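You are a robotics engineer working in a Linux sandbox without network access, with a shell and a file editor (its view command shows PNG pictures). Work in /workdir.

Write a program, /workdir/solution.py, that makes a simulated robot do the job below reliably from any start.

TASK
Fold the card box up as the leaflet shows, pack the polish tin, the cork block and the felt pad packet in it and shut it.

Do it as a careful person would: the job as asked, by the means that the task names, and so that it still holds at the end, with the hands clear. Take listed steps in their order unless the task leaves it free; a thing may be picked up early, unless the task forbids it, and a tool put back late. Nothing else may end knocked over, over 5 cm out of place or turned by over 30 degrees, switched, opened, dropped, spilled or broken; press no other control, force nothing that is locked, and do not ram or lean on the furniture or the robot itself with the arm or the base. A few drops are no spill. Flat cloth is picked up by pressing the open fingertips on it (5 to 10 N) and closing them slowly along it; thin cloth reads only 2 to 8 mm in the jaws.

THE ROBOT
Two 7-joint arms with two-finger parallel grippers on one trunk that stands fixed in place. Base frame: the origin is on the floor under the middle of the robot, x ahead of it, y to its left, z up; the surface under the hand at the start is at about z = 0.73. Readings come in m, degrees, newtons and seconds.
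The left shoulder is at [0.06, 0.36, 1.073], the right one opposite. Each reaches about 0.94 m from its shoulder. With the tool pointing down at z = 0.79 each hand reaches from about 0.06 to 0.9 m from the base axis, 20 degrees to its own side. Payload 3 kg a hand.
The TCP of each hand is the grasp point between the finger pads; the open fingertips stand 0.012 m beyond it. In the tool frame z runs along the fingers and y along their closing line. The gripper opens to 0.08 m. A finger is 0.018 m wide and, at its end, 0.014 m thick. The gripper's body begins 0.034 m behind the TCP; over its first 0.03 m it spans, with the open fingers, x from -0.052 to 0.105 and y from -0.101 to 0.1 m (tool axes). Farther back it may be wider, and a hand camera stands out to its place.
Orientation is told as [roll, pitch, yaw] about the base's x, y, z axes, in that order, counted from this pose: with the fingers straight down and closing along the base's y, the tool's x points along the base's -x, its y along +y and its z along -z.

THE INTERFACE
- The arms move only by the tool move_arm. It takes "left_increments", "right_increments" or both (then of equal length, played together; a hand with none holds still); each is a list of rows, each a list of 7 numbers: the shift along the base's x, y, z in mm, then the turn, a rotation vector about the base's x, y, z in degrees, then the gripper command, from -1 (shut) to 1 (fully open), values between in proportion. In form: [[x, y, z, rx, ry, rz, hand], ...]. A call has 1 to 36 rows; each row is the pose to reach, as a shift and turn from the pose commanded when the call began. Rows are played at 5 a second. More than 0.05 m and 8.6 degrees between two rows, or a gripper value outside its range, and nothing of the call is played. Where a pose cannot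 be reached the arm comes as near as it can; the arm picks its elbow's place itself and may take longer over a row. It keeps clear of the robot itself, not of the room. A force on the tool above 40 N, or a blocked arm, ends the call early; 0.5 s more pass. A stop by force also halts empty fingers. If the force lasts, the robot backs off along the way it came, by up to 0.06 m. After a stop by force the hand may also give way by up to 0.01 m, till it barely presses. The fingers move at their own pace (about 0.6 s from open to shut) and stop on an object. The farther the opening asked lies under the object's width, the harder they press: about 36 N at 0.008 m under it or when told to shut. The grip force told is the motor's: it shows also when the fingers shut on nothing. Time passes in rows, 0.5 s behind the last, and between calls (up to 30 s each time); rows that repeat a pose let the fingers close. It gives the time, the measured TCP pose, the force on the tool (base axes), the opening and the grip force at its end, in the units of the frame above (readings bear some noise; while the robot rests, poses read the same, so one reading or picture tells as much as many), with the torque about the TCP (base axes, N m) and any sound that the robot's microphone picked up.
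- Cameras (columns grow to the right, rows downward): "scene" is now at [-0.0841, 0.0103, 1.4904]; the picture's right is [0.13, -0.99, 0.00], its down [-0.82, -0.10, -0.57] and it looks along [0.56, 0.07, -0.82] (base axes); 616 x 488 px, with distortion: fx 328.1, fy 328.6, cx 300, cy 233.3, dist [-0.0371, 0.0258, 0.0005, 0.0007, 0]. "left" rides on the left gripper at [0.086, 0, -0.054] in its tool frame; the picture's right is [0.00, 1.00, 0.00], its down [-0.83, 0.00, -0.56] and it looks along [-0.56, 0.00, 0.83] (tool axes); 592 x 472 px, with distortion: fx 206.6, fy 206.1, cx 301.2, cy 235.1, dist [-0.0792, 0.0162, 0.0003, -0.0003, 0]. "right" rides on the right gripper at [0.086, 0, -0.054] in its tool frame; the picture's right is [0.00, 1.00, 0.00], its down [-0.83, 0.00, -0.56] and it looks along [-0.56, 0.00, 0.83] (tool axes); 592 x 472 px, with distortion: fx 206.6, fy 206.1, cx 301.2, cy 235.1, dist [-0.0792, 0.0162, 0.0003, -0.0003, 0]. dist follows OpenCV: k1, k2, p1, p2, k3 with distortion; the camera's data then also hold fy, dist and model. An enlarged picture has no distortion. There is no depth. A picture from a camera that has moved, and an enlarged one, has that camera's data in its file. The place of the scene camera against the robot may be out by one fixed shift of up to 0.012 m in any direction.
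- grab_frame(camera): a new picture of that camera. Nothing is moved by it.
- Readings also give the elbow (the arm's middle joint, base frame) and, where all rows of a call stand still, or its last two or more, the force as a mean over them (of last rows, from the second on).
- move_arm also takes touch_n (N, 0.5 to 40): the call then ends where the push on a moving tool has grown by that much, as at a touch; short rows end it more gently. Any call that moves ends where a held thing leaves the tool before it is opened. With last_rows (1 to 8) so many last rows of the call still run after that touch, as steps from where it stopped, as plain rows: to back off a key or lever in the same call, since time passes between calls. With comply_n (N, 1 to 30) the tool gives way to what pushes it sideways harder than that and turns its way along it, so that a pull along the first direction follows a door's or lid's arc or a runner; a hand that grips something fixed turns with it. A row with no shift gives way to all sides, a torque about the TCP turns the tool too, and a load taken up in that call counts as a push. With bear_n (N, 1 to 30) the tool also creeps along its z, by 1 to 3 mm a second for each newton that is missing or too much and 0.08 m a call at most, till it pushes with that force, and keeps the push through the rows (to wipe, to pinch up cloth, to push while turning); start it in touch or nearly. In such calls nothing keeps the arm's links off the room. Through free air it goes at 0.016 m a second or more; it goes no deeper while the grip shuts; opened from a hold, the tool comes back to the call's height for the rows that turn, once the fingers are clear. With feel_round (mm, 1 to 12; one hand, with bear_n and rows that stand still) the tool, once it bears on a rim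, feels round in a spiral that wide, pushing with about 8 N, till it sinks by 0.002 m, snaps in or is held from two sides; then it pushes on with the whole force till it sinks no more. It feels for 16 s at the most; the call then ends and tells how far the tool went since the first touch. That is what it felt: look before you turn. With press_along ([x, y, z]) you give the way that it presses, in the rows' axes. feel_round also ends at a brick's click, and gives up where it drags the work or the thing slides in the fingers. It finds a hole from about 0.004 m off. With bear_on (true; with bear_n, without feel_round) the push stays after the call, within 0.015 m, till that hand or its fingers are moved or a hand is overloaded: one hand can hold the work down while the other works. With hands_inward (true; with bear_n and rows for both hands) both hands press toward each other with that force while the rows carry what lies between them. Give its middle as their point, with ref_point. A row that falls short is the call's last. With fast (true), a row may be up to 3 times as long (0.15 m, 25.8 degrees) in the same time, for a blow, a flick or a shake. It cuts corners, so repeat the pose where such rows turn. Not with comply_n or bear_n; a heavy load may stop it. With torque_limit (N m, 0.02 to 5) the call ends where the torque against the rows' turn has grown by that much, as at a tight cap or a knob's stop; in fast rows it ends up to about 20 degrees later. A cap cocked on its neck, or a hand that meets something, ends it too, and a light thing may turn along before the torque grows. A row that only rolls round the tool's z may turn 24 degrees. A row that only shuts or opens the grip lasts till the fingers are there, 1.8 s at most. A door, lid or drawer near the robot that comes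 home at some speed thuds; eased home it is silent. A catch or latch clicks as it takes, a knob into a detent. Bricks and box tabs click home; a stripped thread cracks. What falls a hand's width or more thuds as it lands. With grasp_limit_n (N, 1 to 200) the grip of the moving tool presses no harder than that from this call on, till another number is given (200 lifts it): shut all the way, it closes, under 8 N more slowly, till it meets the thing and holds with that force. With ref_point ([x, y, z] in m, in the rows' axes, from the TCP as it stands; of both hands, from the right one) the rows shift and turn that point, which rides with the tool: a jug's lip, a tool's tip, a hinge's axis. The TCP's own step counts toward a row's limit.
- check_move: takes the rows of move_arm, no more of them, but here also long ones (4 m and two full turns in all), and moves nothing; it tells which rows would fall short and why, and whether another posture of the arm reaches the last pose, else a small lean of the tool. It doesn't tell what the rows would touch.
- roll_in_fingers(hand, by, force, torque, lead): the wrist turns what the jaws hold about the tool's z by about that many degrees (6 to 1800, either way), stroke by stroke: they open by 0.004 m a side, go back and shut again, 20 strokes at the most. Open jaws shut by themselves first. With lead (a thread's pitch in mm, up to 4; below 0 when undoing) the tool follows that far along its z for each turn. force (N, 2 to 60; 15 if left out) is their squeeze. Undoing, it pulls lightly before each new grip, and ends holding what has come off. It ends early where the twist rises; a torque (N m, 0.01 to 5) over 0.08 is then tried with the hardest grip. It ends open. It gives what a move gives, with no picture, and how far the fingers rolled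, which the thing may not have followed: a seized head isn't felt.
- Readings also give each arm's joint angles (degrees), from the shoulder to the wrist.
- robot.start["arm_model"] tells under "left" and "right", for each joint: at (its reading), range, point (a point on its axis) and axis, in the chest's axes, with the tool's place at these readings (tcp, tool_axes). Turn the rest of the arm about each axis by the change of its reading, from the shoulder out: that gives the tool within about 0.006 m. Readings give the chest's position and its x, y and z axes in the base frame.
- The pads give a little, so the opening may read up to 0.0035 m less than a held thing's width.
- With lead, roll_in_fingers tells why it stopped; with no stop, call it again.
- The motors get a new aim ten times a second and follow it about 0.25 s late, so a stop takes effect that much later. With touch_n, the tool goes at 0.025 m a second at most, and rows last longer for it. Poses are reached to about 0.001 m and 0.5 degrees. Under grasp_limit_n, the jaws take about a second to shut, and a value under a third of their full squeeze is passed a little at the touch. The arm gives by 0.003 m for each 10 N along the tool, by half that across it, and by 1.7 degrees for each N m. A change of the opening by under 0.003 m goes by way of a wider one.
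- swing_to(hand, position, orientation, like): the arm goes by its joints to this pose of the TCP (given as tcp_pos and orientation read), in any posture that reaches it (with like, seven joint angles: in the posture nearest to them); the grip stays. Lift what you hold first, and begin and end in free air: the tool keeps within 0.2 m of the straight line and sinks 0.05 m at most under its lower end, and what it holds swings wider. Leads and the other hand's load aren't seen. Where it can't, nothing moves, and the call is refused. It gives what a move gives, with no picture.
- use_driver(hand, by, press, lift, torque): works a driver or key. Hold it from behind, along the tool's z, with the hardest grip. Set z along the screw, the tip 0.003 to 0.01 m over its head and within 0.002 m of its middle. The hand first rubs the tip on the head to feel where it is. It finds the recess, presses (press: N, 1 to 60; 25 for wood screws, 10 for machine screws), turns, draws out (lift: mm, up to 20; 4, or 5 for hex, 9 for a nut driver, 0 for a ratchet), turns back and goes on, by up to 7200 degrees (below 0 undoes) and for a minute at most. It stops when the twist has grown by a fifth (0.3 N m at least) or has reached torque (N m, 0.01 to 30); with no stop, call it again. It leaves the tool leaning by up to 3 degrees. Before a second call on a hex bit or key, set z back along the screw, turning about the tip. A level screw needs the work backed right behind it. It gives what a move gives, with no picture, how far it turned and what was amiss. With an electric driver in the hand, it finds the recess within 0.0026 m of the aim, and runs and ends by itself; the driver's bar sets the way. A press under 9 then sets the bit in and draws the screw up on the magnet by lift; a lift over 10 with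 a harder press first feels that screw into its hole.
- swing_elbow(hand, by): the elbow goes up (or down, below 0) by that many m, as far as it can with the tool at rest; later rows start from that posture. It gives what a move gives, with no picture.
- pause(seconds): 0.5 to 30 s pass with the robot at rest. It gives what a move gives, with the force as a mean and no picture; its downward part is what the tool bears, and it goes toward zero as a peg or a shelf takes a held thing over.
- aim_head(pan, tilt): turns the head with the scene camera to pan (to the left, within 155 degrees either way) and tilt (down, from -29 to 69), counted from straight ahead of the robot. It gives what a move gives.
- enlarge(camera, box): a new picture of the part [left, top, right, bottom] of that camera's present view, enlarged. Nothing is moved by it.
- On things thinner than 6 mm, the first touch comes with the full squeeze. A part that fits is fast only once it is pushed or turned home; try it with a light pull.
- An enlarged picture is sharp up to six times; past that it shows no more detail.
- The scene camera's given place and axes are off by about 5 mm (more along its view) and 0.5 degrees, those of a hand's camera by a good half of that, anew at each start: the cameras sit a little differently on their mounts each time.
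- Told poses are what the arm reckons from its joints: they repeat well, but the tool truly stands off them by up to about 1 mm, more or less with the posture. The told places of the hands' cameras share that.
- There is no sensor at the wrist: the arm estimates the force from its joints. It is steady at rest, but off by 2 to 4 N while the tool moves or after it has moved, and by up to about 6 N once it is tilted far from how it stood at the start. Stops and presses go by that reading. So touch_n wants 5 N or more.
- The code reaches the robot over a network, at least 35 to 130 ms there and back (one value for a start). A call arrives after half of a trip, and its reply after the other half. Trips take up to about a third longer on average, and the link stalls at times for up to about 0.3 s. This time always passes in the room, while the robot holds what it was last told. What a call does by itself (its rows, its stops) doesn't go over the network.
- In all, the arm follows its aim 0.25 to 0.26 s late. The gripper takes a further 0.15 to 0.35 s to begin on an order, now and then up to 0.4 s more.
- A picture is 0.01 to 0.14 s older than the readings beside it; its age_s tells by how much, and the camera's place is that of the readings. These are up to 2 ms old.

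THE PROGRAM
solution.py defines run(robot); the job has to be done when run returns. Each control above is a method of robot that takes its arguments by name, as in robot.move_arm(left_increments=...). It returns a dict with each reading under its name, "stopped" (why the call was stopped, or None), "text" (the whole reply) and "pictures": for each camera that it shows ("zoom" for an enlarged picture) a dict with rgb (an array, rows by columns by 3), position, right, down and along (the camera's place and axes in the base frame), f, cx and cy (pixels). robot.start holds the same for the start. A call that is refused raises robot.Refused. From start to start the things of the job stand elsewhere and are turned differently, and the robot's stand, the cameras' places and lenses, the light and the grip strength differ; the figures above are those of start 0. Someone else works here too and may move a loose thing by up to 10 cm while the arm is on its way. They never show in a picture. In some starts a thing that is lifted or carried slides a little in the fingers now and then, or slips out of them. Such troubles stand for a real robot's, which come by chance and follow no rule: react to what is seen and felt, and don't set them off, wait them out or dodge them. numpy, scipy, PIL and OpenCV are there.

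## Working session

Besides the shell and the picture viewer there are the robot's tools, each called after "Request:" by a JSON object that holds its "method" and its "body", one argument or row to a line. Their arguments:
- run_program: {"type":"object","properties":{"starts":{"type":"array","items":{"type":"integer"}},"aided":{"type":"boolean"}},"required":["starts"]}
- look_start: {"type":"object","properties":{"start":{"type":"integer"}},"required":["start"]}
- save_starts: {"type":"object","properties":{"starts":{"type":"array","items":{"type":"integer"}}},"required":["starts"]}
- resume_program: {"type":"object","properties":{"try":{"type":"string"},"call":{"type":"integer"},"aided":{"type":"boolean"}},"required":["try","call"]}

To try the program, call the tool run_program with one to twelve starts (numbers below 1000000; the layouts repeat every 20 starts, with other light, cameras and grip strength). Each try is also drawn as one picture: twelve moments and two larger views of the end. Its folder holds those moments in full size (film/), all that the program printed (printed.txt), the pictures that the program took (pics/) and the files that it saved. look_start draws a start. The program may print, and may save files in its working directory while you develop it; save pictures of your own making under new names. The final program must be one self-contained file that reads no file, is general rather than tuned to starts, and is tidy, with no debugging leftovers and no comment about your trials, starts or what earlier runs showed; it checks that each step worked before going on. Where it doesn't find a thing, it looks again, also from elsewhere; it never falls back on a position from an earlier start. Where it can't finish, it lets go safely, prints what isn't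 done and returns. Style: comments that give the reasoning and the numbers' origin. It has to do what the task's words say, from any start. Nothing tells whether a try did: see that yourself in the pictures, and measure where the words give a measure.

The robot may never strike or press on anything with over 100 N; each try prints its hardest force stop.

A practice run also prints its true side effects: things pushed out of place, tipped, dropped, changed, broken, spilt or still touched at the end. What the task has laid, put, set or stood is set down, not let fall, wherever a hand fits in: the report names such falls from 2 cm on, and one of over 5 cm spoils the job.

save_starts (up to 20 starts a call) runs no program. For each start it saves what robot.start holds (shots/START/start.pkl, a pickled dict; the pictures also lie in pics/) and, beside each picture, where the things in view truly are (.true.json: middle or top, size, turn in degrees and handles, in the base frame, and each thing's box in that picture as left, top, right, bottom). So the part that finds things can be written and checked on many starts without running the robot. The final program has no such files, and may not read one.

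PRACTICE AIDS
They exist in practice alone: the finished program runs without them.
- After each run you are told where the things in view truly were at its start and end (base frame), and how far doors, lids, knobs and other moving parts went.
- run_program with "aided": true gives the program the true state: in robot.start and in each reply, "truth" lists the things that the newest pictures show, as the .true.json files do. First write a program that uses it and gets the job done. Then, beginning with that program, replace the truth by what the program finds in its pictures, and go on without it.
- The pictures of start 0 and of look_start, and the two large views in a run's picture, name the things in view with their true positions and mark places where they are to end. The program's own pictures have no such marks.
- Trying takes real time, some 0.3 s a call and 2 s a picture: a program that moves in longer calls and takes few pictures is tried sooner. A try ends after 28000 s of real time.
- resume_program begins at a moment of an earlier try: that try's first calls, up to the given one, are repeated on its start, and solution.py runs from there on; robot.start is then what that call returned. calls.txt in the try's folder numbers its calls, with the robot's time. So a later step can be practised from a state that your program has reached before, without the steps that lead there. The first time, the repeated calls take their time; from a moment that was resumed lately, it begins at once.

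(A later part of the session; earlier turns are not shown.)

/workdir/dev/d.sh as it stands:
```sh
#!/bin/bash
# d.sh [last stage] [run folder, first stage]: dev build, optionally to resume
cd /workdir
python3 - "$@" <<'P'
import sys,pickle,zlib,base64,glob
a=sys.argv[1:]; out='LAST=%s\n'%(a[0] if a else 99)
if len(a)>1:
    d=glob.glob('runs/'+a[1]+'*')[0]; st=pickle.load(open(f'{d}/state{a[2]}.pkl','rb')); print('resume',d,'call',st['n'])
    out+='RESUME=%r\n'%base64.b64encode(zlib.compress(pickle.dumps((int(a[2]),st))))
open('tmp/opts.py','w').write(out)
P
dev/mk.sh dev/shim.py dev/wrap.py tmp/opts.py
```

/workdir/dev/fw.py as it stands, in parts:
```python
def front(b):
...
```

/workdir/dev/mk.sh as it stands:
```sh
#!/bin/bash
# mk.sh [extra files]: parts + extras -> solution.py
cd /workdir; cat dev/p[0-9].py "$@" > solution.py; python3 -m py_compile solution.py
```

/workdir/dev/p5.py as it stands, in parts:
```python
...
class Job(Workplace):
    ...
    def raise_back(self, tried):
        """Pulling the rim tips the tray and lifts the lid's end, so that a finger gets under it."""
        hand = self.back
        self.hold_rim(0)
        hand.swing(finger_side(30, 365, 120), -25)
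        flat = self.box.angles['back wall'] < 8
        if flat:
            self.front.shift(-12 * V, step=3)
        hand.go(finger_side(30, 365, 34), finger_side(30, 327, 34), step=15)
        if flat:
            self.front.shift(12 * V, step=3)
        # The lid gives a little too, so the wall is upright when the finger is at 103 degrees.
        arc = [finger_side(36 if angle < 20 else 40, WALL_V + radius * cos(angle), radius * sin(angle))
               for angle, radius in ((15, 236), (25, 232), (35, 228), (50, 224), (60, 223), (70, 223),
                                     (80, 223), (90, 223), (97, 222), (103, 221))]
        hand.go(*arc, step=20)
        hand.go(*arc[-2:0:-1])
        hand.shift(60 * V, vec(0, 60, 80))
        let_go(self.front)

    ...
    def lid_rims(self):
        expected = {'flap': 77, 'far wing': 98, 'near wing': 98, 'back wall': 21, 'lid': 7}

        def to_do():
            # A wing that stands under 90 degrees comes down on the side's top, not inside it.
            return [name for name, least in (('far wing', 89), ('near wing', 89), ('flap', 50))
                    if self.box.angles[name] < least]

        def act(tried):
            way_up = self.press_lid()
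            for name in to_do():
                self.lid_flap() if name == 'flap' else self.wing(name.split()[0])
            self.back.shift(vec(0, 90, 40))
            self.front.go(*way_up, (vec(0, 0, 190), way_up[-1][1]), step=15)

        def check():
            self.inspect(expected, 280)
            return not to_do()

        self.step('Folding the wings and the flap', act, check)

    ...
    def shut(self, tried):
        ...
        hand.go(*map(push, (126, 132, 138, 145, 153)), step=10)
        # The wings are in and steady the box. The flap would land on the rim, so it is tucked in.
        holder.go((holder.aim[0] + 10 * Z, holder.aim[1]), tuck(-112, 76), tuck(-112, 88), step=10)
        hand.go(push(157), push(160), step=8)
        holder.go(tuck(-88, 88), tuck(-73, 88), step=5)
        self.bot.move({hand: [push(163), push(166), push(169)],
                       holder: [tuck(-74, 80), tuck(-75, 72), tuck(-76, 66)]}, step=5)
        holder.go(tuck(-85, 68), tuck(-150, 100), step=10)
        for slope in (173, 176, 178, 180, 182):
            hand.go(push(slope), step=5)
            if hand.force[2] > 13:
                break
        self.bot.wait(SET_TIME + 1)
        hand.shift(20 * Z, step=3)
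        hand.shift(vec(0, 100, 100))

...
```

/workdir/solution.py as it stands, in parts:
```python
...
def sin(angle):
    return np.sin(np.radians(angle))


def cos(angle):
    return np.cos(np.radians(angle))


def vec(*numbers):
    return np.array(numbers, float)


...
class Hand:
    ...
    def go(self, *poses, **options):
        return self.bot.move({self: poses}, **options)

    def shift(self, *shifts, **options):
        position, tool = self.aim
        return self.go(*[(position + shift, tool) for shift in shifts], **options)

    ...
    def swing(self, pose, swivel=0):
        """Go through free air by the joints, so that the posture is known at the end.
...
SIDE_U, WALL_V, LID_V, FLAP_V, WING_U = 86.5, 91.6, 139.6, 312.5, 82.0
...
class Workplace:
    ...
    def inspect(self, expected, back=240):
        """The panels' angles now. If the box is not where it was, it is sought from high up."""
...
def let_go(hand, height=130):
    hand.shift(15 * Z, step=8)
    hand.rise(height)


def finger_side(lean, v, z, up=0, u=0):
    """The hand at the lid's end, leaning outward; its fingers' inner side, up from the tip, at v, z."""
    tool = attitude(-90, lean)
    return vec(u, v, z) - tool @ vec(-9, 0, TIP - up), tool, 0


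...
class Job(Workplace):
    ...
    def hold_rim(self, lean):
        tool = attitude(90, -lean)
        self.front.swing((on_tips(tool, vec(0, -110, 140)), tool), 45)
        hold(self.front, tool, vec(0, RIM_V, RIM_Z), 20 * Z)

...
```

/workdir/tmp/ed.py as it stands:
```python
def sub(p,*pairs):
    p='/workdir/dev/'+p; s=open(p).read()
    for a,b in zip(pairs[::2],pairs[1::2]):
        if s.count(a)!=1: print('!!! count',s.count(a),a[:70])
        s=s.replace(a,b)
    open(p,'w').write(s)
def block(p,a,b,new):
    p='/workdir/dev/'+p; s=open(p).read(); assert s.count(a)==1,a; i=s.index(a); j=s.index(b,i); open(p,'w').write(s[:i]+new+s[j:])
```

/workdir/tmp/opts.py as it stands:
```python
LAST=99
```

View /workdir/tmp/m.png

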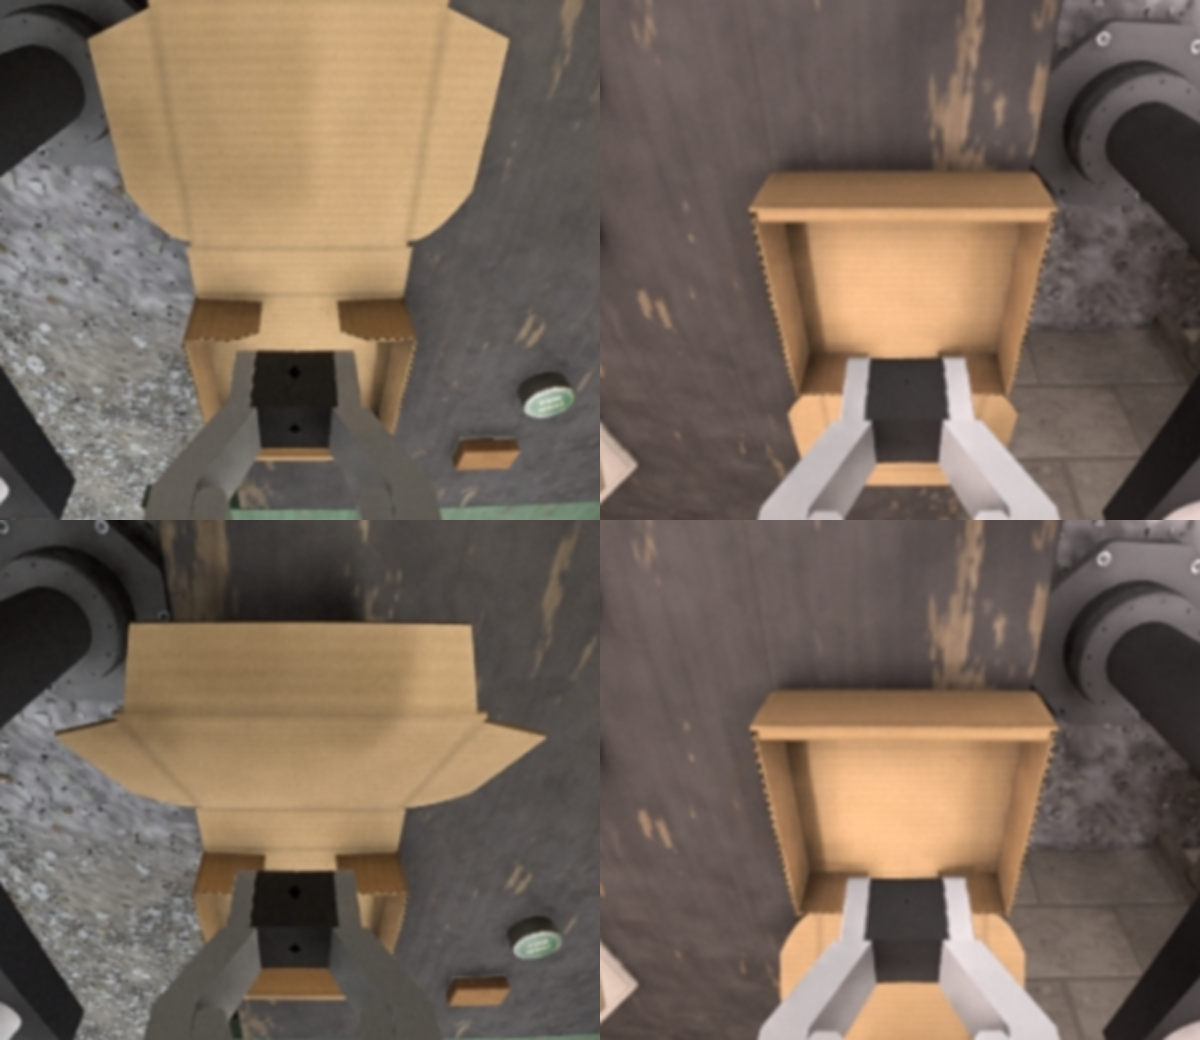

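```bash
cd /workdir && cat > tmp/hook.py <<'P'

def HOOK(job,robot):
    hand=job.back
    job.hold_rim(0)
    hand.swing(finger_side(30, 365, 120), -25)
    job.front.shift(-12 * V, step=3)
    hand.go(finger_side(30, 365, 34), finger_side(30, 327, 34), step=15)
    job.front.shift(12 * V, step=3)
    arc = [finger_side(36 if angle < 20 else 40, WALL_V + radius * cos(angle), radius * sin(angle)) for angle, radius in zip((15,25,35,50,60,70,80,90,97,103),RADII)]
    for p in arc: hand.go(p, step=20)
    hand.go(*arc[-2:0:-1])
    hand.shift(60 * V, vec(0, 60, 80))
    let_go(job.front)
    job.inspect({'back wall': 25, 'lid': 11}, 280)
P
dev/d.sh 8 041_start22 7; cat tmp/hook.py >> solution.py; echo "RADII=(236,232,228,224,223,223,223,223,222,221)" >> solution.py
```

```text
resume runs/041_start22 call 233
```

Request:
{"method": "resume_program", "body": {
  "try": "041_start22",
  "call": 233,
  "aided": true
}}

```text
start 22: the program ran to its end; ended at 445 s after 26 calls; force stops 2, the hardest at 40 N; side effects: none; picture: runs/042_start22/film.png
truly, at the start (base frame, m): card box middle [0.624, 0.066, 0.731], turned 12.0 degrees; polish tin middle [0.788, -0.148, 0.74], turned -154.0 degrees; card box inside top [0.624, 0.068, 0.733], turned 12.0 degrees; cork block middle [0.675, -0.195, 0.739], turned 176.0 degrees; felt pad packet middle [0.622, 0.607, 0.74], turned 67.0 degrees; card box left front ear middle [0.54, -0.071, 0.731], turned to -0.0 degrees (shut 90.0, open 0.0); card box inner wall middle [0.659, -0.101, 0.731], turned to 0.0 degrees (shut 90.0, open 0.0); card box wall top middle [0.653, -0.074, 0.731], turned to -0.0 degrees (shut 90.0, open 0.0); card box front wall middle [0.648, -0.047, 0.731], turned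 to -0.0 degrees (shut 90.0, open 0.0); card box left side middle [0.516, 0.044, 0.731], turned to 0.0 degrees (shut 90.0, open 0.0); card box left lid wing middle [0.479, 0.271, 0.731], turned to 0.0 degrees (shut 90.0, open 0.0); card box left back ear middle [0.493, 0.157, 0.731], turned to 0.0 degrees (shut 90.0, open 0.0); card box lid middle [0.579, 0.288, 0.731], turned to 0.0 degrees (shut 90.0, open 0.0); card box right front ear middle [0.756, -0.027, 0.731], turned to -0.0 degrees (shut 90.0, open 0.0); card box back wall middle [0.601, 0.179, 0.731], turned to -0.0 degrees (shut 90.0, open 0.0); card box lid flap middle [0.557, 0.392, 0.731], turned to 0.0 degrees (shut 90.0, open 0.0)
truly, at the end (base frame, m): card box middle [0.53, -0.104, 0.731], turned 1.0 degrees; polish tin middle [0.788, -0.148, 0.74], turned -154.0 degrees; card box inside top [0.53, -0.102, 0.733], turned 1.0 degrees; cork block middle [0.757, -0.269, 0.739], turned 179.0 degrees; card box lid flap middle [0.526, 0.183, 0.872], turned to 1.4 degrees (shut 90.0, open 0.0); card box lid middle [0.528, 0.099, 0.807], turned to 10.0 degrees (shut 90.0, open 0.0); card box wall top middle [0.532, -0.192, 0.78], turned to 90.2 degrees (shut 90.0, open 0.0); card box left lid wing middle [0.427, 0.1, 0.809], turned to 0.5 degrees (shut 90.0, open 0.0); card box right lid wing middle [0.628, 0.103, 0.809], turned to 0.3 degrees (shut 90.0, open 0.0); card box front wall middle [0.532, -0.196, 0.756], turned to 89.4 degrees (shut 90.0, open 0.0); card box inner wall middle [0.532, -0.189, 0.756], turned to 88.9 degrees (shut 90.0, open 0.0); card box left side middle [0.444, -0.105, 0.756], turned to 89.7 degrees (shut 90.0, open 0.0); card box right side middle [0.617, -0.103, 0.756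], turned to 89.3 degrees (shut 90.0, open 0.0); card box back wall middle [0.529, 0.009, 0.743], turned to 27.6 degrees (shut 90.0, open 0.0); card box right back ear middle [0.589, -0.016, 0.756], turned to 92.2 degrees (shut 90.0, open 0.0); card box left back ear middle [0.47, -0.018, 0.756], turned to 93.9 degrees (shut 90.0, open 0.0)
truly, parts that move: card box left front ear turns from 90 (shut) to 0 (open) degrees: -0 at the start, -62.5 to 148.1 on the way, 89.6 at the end; card box inner wall turns from 90 (shut) to 0 (open) degrees: 0 at the start, -1.2 to 108.1 on the way, 88.9 at the end; card box wall top turns from 90 (shut) to 0 (open) degrees: -0 at the start, -0 to 97.3 on the way, 90.2 at the end; card box front wall turns from 90 (shut) to 0 (open) degrees: -0 at the start, -0 to 90.9 on the way, 89.4 at the end; card box left side turns from 90 (shut) to 0 (open) degrees: 0 at the start, -1.5 to 156 on the way, 89.7 at the end; card box left lid wing turns from 90 (shut) to 0 (open) degrees: 0 at the start, 0 to 0.6 on the way, 0.5 at the end; card box left back ear turns from 90 (shut) to 0 (open) degrees: 0 at the start, -62.5 to 161.8 on the way, 93.9 at the end; card box lid turns from 90 (shut) to 0 (open) degrees: 0 at the start, -1.5 to 28.2 on the way, 10 at the end
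```

```bash
cd /workdir && cut -c1-130 $(ls -d runs/* | tail -1)/log.txt | grep -v "swin\|grab" | tail -19; echo "RADII=(236,236,237,239,239,239,239,239,239,239)" >> solution.py
```

```text
237  bear/hold R(532,-191,63.0) F 1,1,1|-4,-1,17  wt=88
239  HOOK R(532,-202,62.6) F 2,-1,-1|-2,0,17  box=531,-106,y1,t12 fw=89 lid=-1
240  HOOK L(526,238,40.8) F 2,3,-1|-1,0,16  wt=89 iw=90 lid=-2
241  HOOK R(532,-191,62.8) F 1,0,-2|-3,-1,19  box=531,-104,y1,t0 fl=1 fw=90 Rfe=91 lid=8
242  HOOK L(526,230,66.3) F 1,4,-2|-2,0,17  fl=2 lid=10
243  HOOK L(525,213,102.3) F 3,1,-1|-4,-1,18  box=531,-104,y1,t1 lid=14
244  HOOK L(526,189,134.9) F 3,1,-1|-3,1,18  wt=90 fl=3 lid=18
245  HOOK L(526,147,175.3) F 1,1,-1|-2,-1,17  box=531,-104,y1,t2 fl=2 iw=89 Rfe=90 lid=28
246  HOOK L(527,114,197.2) F 0,-1,-4|-2,0,17  
247  HOOK L(527,79,213.1) F 2,2,-2|0,1,17  
248  HOOK L(527,41,223.7) F 2,1,-2|-1,0,18  lid=27
249  HOOK L(528,2,226.6) F 2,1,-2|-1,1,17  box=531,-104,y1,t1
250  HOOK L(529,-25,224.1) F 1,2,-2|0,0,17  
251  HOOK L(529,-47,219.0) F 1,1,-1|0,1,17  lid=26
252  HOOK L(525,213,101.7) F 2,0,-2|0,0,17  box=531,-104,y1,t0 fw=89 fl=1 lid=10
253  HOOK L(524,273,181.9) F 2,1,-1|0,1,17  
254  let_go/HOOK R(530,-191,70.3) F 3,0,-1|-1,0,1  box=530,-104,y1,t0
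255  rise/let_go R(530,-192,129.9) F 3,0,-1|0,1,0  
   LOOK 530.1,-104.8,y0.7 n278 o0.99 back wall 26, lid 12
```

Request:
{"method": "resume_program", "body": {
  "try": "041_start22",
  "call": 233,
  "aided": true
}}

```text
start 22: the program ran to its end; ended at 447 s after 27 calls; force stops 0; side effects: none; picture: runs/043_start22/film.png
truly, at the start (base frame, m): card box middle [0.624, 0.066, 0.731], turned 12.0 degrees; polish tin middle [0.788, -0.148, 0.74], turned -154.0 degrees; card box inside top [0.624, 0.068, 0.733], turned 12.0 degrees; cork block middle [0.675, -0.195, 0.739], turned 176.0 degrees; felt pad packet middle [0.622, 0.607, 0.74], turned 67.0 degrees; card box left front ear middle [0.54, -0.071, 0.731], turned to -0.0 degrees (shut 90.0, open 0.0); card box inner wall middle [0.659, -0.101, 0.731], turned to 0.0 degrees (shut 90.0, open 0.0); card box wall top middle [0.653, -0.074, 0.731], turned to -0.0 degrees (shut 90.0, open 0.0); card box front wall middle [0.648, -0.047, 0.731], turned to -0.0 degrees (shut 90.0, open 0.0); card box left side middle [0.516, 0.044, 0.731], turned to 0.0 degrees (shut 90.0, open 0.0); card box left lid wing middle [0.479, 0.271, 0.731], turned to 0.0 degrees (shut 90.0, open 0.0); card box left back ear middle [0.493, 0.157, 0.731], turned to 0.0 degrees (shut 90.0, open 0.0); card box lid middle [0.579, 0.288, 0.731], turned to 0.0 degrees (shut 90.0, open 0.0); card box right front ear middle [0.756, -0.027, 0.731], turned to -0.0 degrees (shut 90.0, open 0.0); card box back wall middle [0.601, 0.179, 0.731], turned to -0.0 degrees (shut 90.0, open 0.0); card box lid flap middle [0.557, 0.392, 0.731], turned to 0.0 degrees (shut 90.0, open 0.0)
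truly, at the end (base frame, m): card box middle [0.529, -0.104, 0.731], turned 1.0 degrees; polish tin middle [0.788, -0.148, 0.74], turned -154.0 degrees; card box inside top [0.529, -0.102, 0.733], turned 1.0 degrees; cork block middle [0.757, -0.269, 0.739], turned 179.0 degrees; card box lid flap middle [0.526, 0.191, 0.86], turned to 1.4 degrees (shut 90.0, open 0.0); card box lid middle [0.527, 0.102, 0.803], turned to 0.5 degrees (shut 90.0, open 0.0); card box wall top middle [0.53, -0.192, 0.779], turned to 90.7 degrees (shut 90.0, open 0.0); card box left lid wing middle [0.426, 0.103, 0.805], turned to 0.5 degrees (shut 90.0, open 0.0); card box right lid wing middle [0.628, 0.106, 0.805], turned to 0.3 degrees (shut 90.0, open 0.0); card box front wall middle [0.53, -0.196, 0.756], turned to 89.4 degrees (shut 90.0, open 0.0); card box inner wall middle [0.53, -0.189, 0.756], turned to 88.4 degrees (shut 90.0, open 0.0); card box right side middle [0.616, -0.103, 0.756], turned to 89.4 degrees (shut 90.0, open 0.0); card box left side middle [0.443, -0.105, 0.756], turned to 89.7 degrees (shut 90.0, open 0.0); card box back wall middle [0.528, 0.008, 0.744], turned to 31.7 degrees (shut 90.0, open 0.0); card box right back ear middle [0.588, -0.016, 0.756], turned to 92.3 degrees (shut 90.0, open 0.0); card box left back ear middle [0.469, -0.018, 0.756], turned to 94.0 degrees (shut 90.0, open 0.0)
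truly, parts that move: card box left front ear turns from 90 (shut) to 0 (open) degrees: -0 at the start, -0 to -0 on the way, -0 at the end; card box inner wall turns from 90 (shut) to 0 (open) degrees: 0 at the start, 0 to 91.9 on the way, 88.4 at the end; card box wall top turns from 90 (shut) to 0 (open) degrees: -0 at the start, -0 to 90.7 on the way, 90.7 at the end; card box front wall turns from 90 (shut) to 0 (open) degrees: -0 at the start, -0 to 90.5 on the way, 89.4 at the end; card box left side turns from 90 (shut) to 0 (open) degrees: 0 at the start, 0 to 89.7 on the way, 89.7 at the end; card box left lid wing turns from 90 (shut) to 0 (open) degrees: 0 at the start, 0 to 0.5 on the way, 0.5 at the end; card box left back ear turns from 90 (shut) to 0 (open) degrees: 0 at the start, 0 to 94 on the way, 94 at the end; card box lid turns from 90 (shut) to 0 (open) degrees: 0 at the start, -1.2 to 15.5 on the way, 0.5 at the end
```

```bash
cd /workdir && cut -c1-130 $(ls -d runs/* | tail -1)/log.txt | grep -v "swin\|grab" | tail -19
```

```text
238  bear/hold R(532,-191,63.1) F 1,1,1|-2,0,19  
240  HOOK R(532,-202,62.7) F 2,1,-1|-1,2,19  box=530,-106,y1,t12 wt=90 iw=90 fw=89 lid=-1
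241  HOOK L(526,238,40.8) F 0,1,0|-2,2,19  iw=89
242  HOOK R(532,-191,62.8) F 3,-2,-1|-1,2,20  box=530,-104,y1,t0 fl=1 fw=90 lid=8
243  HOOK L(525,231,65.9) F 1,2,-2|-1,1,19  fl=2 lid=10
244  HOOK L(525,217,103.6) F 2,2,-3|0,1,18  box=530,-104,y1,t1 lid=14
245  HOOK L(525,197,139.5) F 2,1,-2|-1,1,19  fl=3
246  HOOK L(526,156,186.7) F 0,-1,-3|0,1,19  box=530,-104,y1,t2
247  HOOK L(527,123,210.6) F 2,2,-2|0,1,19  box=530,-104,y1,t1
248  HOOK L(528,85,228.5) F 4,1,0|0,1,19  
249  HOOK L(528,45,239.1) F 1,0,-1|0,2,18  fl=2 lid=13
250  HOOK L(529,3,242.7) F 0,1,-1|0,2,18  box=530,-104,y1,t0 lid=12 bw=80
251  HOOK L(528,-26,240.9) F 2,0,-2|0,2,20  lid=11 bw=88
252  HOOK L(529,-51,236.2) F 0,2,-1|0,2,18  wt=91 lid=16 bw=91
253  HOOK L(526,217,103.8) F 3,-1,-1|-1,1,20  fl=1 lid=1
254  HOOK L(524,277,183.4) F 2,-2,-1|0,1,17  iw=88 bw=32
255  let_go/HOOK R(529,-191,69.7) F 1,0,0|0,1,0  box=529,-104,y1,t0 fw=89 lid=0
256  rise/let_go R(529,-192,129.3) F 3,0,0|0,1,0  
   LOOK 529.4,-104.9,y0.6 n275 o0.99 back wall 30, lid 3
```

```bash
cd /workdir && python3 - <<'P'
import sys; sys.path.insert(0,'tmp')
from ed import *
block('p5.py',"        # The lid gives a little too, so the wall is upright","        hand.go(*arc, step=20)","""        # The radius never shrinks: friction toward the crease would buckle the lid instead.
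        # The lid gives by about 13 degrees, so the wall is upright when the finger is at 101.
        arc = [finger_side(36 if angle < 20 else 40, WALL_V + radius * cos(angle), radius * sin(angle))
               for angle, radius in zip((15, 25, 35, 50, 60, 70, 80, 90, 96, 101), (236, 236, 237, *[239] * 7))]
""")
sub('p5.py',"{'back wall': 25, 'lid': 11}","{'back wall': 31, 'lid': 1}","'back wall': 21, 'lid': 7}","'back wall': 24, 'lid': 1}","(173, 176, 178, 180, 182)","(173, 176, 178, 180)")
sub('p1.py',"spare=2","spare=4")
P
dev/d.sh; cp solution.py tmp/sol044.py; cat dev/dry2.py
```

```text
# kinematic dry run of the whole program: min-norm IK, fake forces, fake vision
import sys,inspect; sys.path.insert(0,'/workdir/dev')
from vt import *
from scipy.spatial.transform import Rotation as Rot
SYM="opt" in sys.argv[0] or "g.py" in sys.argv[0]; ST=pickle.load(open('/workdir/shots/18/start.pkl','rb'))
ARM={h:S.Arm(h,ST) for h in('left','right')}
def ikstep(a,q,p,R,n=4):
    q=q.copy()
    for i in range(n):
        t,Q,P,A=a.forward(q); e=np.r_[(p-t)/1000,np.radians(S.rotation_between(Q,R))]
        J=np.vstack([np.cross(A,t-P).T/1000,A.T]); dq=J.T@np.linalg.solve(J@J.T+1e-5*np.eye(6),e)
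        q=np.clip(q+np.degrees(dq)*min(1,.3/max(1e-9,abs(dq).max())),a.range[:,0],a.range[:,1])
        if abs(dq).max()<1e-3: break
    return q,np.linalg.norm(a.forward(q)[0]-p)
def balls(a,q):
    t,R,_,_=a.forward(q); z=R[:,2]
    return np.vstack([a.balls(q),np.c_[np.linspace(t-z*72-R[:,1]*72,t-z*72+R[:,1]*72,6),[37]*6],[[*(t+R@[88,0,-66]),24],[*(t+R@[55,0,-88]),18],[*(t+R@[-38,0,-65]),20]]])
class Robot:
    class Refused(Exception): pass
    def __init__(s):
        s.q={h:ARM[h].rest.copy() for h in ARM}; s.t=0; s.log=[]; s.pose={h:ARM[h].forward(s.q[h])[:2] for h in ARM}; s.w={h:80 for h in ARM}; s.held=0; s.n=0; s.start=dict(ST); s.start.update(s.reply()); s.job=None
    def reply(s):
        r={'clock':s.t,'stopped':None,'text':''}; s.n+=1
        for h in ARM:
            p,R=s.pose[h]; r[h+'_tcp_pos']=list(p/1000); r[h+'_orientation']=list(Rot.from_matrix(R@S.DOWN).as_euler('xyz',degrees=True)); r[h+'_joint angles']=list(s.q[h]); r[h+'_ft_force']=[0,0,0]; r[h+'_grip_width']=max(s.w[h],s.held)/1000
        return r
    def note(s,err,swing=0):
        B={h:balls(ARM[h],s.q[h]) for h in ARM}; a,b=B['left'],B['right']
        d=np.linalg.norm(a[:,None,:3]-b[None,:,:3],axis=2)-a[:,None,3]-b[None,:,3]; d[-9:,-9:]=999
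        both=np.vstack([a,b]); lf=99; bx=99
        if s.job and s.job.leaflet is not None:
            if not hasattr(s,'tree'): s.tree=S.cKDTree(s.job.leaflet)
            lf=min((s.tree.query(x[:-9,:3])[0]-x[:-9,3]).min() for x in(a,b))
            for h in ARM:
                t,R=ARM[h].forward(s.q[h])[:2]; P=S.hand_points(t,R,s.w[h])[::4]; lf=min(lf,s.tree.query(P,distance_upper_bound=60)[0].min())
                if swing==h:
                    if s.bt[0] is not s.job.box: s.bt=(s.job.box,S.cKDTree(s.job.box.points()))
                    bx=min(bx,s.bt[1].query(P,distance_upper_bound=99)[0].min())
        if swing:
            P=[S.hand_points(*ARM[h].forward(s.q[h])[:2],s.w[h])[::2] for h in ARM]; d[-1,-1]=S.cKDTree(P[0]).query(P[1],distance_upper_bound=99)[0].min()
        s.log.append((s.tag,d.min(),-(abs(both[:,1])+both[:,3]).max() if SYM else -(a[:,1]+a[:,3]).max(),min(ARM[h].slack(s.q[h]) for h in ARM),-err,lf,bx))
    bt=(None,)
    def settag(s):
        f=[x.function for x in inspect.stack(0) if x.filename.endswith('prog.py') and x.function not in('call','play','move','go','shift','run','<lambda>','act','step','rise','swing','hold','lift','press_edge','push_over','let_go','check','move_thing','<listcomp>','<genexpr>','feel_level','grip','is_locked','front_wall','back_wall','ear','make_room','lid_rims')]
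        s.tag=s.stage+':'+'/'.join(f[::-1][:3])
    def move_arm(s,**k):
        s.settag(); W={h:k[h+'_increments'] for h in ARM if h+'_increments' in k}; P0=dict(s.pose); n=len(next(iter(W.values())))
        for i in range(n):
            e=0
            for h in W:
                r=W[h][i]; s.pose[h]=(P0[h][0]+r[:3],S.turn(r[3:6])@P0[h][1]); s.q[h],e1=ikstep(ARM[h],s.q[h],*s.pose[h]); e=max(e,e1); s.w[h]=(r[6]+1)*40
            if i%3==0 or i==n-1: s.note(e)
        s.t+=n/5+.6; return s.reply()
    def swing_to(s,hand,position,orientation,like):
        s.settag(); s.tag+='*'; q0=s.q[hand]; q1=np.array(like); s.pose[hand]=(np.array(position)*1000,Rot.from_euler('xyz',orientation,degrees=True).as_matrix()@S.DOWN)
        for t in np.linspace(0,1,7)[1:]: s.q[hand]=q0+(q1-q0)*t; s.note(0,hand)
        s.t+=2; return s.reply()
    def pause(s,seconds): s.t+=seconds; return s.reply()|{'text':'heard: click'}
    def table(s):
        out={}
        for t,*x in s.log: out.setdefault(t,[]).append(x)
        return {t:np.min(x,0) for t,x in out.items()}
def force(h):
    fr=inspect.stack(0)[1]; L=fr.frame.f_locals
    if fr.function in('lift','press_edge'): return -10*L['self'].inward
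    return np.array(L['load']) if np.ndim(L.get('load')) else S.vec(0,0,25 if fr.function=='push_over' else 0)
def dry(i,verbose=False,first=0,place=None):
    R=Replay(sorted(glob.glob('/workdir/runs/0[34]*_start%d'%i),key=lambda f:not glob.glob(f+'/v008.pkl'))[0]); vs=R.views(4); r=Robot(); job=S.Job(r); r.job=job
    box=S.find_box(vs); S.learn_colours(vs,box); job.leaflet=S.find_leaflet(vs); job.wall=S.find_wall(vs)
    [t.find(vs,[job.leaflet]) for t in job.things]
    share,seen=S.table_map(vs,lambda v:v.table()|v.card()); job.bare=(cv2.erode(np.uint8((share>.7)&seen),np.ones((15,15)))>0)&(S.MAP[...,0]>=min([t.frame.x for t in job.things]+[box.frame.x-60]))
    job.set_box(box); keep=(S.View,S.Thing.find,S.find_box,S.Box.fitted,S.Hand.force)
    def find(t,*a,**k): fr=inspect.stack(0)[1]; r.held=t.width(fr.frame.f_locals['tool']) if fr.function=='take' else 0; return True
    def fitted(b,*a,**k): b.support=999; return b
    def look(expected,back=240): job.lookout(job.back,back); job.lookout(job.front,-130); job.set_box(job.box.changed(expected)); return job.box.angles
    S.View=lambda h:None; S.Thing.find=find; S.find_box=lambda v:job.box; S.Box.fitted=fitted; job.inspect=look; S.Hand.force=property(force)
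    r.stage='s'; next(job.overviews()); before=[t.frame for t in job.things]
    try:
        for k,(name,stage) in enumerate(job.stages()):
            r.stage='%d'%k
            if k==0: continue
            if k==1 and place: job.set_box(S.Box(S.Frame(*place))); job.leaflet=job.leaflet+[2000,0,0]; del r.tree; continue
            if place and 'packing' in name: continue
            stage()
            if k==1: print(i,'goal',job.box.frame.origin[:2],'wall',job.wall,*['%s %d,%d>%d,%d'%(t.name[:4],b.x,b.y,t.frame.x,t.frame.y) for t,b in zip(job.things,before) if b is not t.frame])
    except (S.GiveUp,S.Trouble) as e: print('  FAILED',name,e)
    S.View,S.Thing.find,S.find_box,S.Box.fitted,S.Hand.force=keep
    print('  t %.0f calls %d ymax %.0f'%(r.t,r.n,-min(l[2] for l in r.log)))
    for t,x in r.table().items():
        if verbose or x[0]<16 or -x[1]>(570 if place else job.wall-15) or x[2]<4 or x[3]<-2 or x[4]<8 or x[5]<15: print('   ',t,'gap %.0f ymax %.0f slack %.0f err %.0f leaf %.0f box %.0f'%(x[0],-x[1],x[2],-x[3],x[4],x[5]))
if __name__=='__main__':
    for a in eval(sys.argv[1]):
        if isinstance(a,tuple): print(a); dry(0,len(sys.argv)>2,place=a)
        else: dry(a,len(sys.argv)>2)
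```

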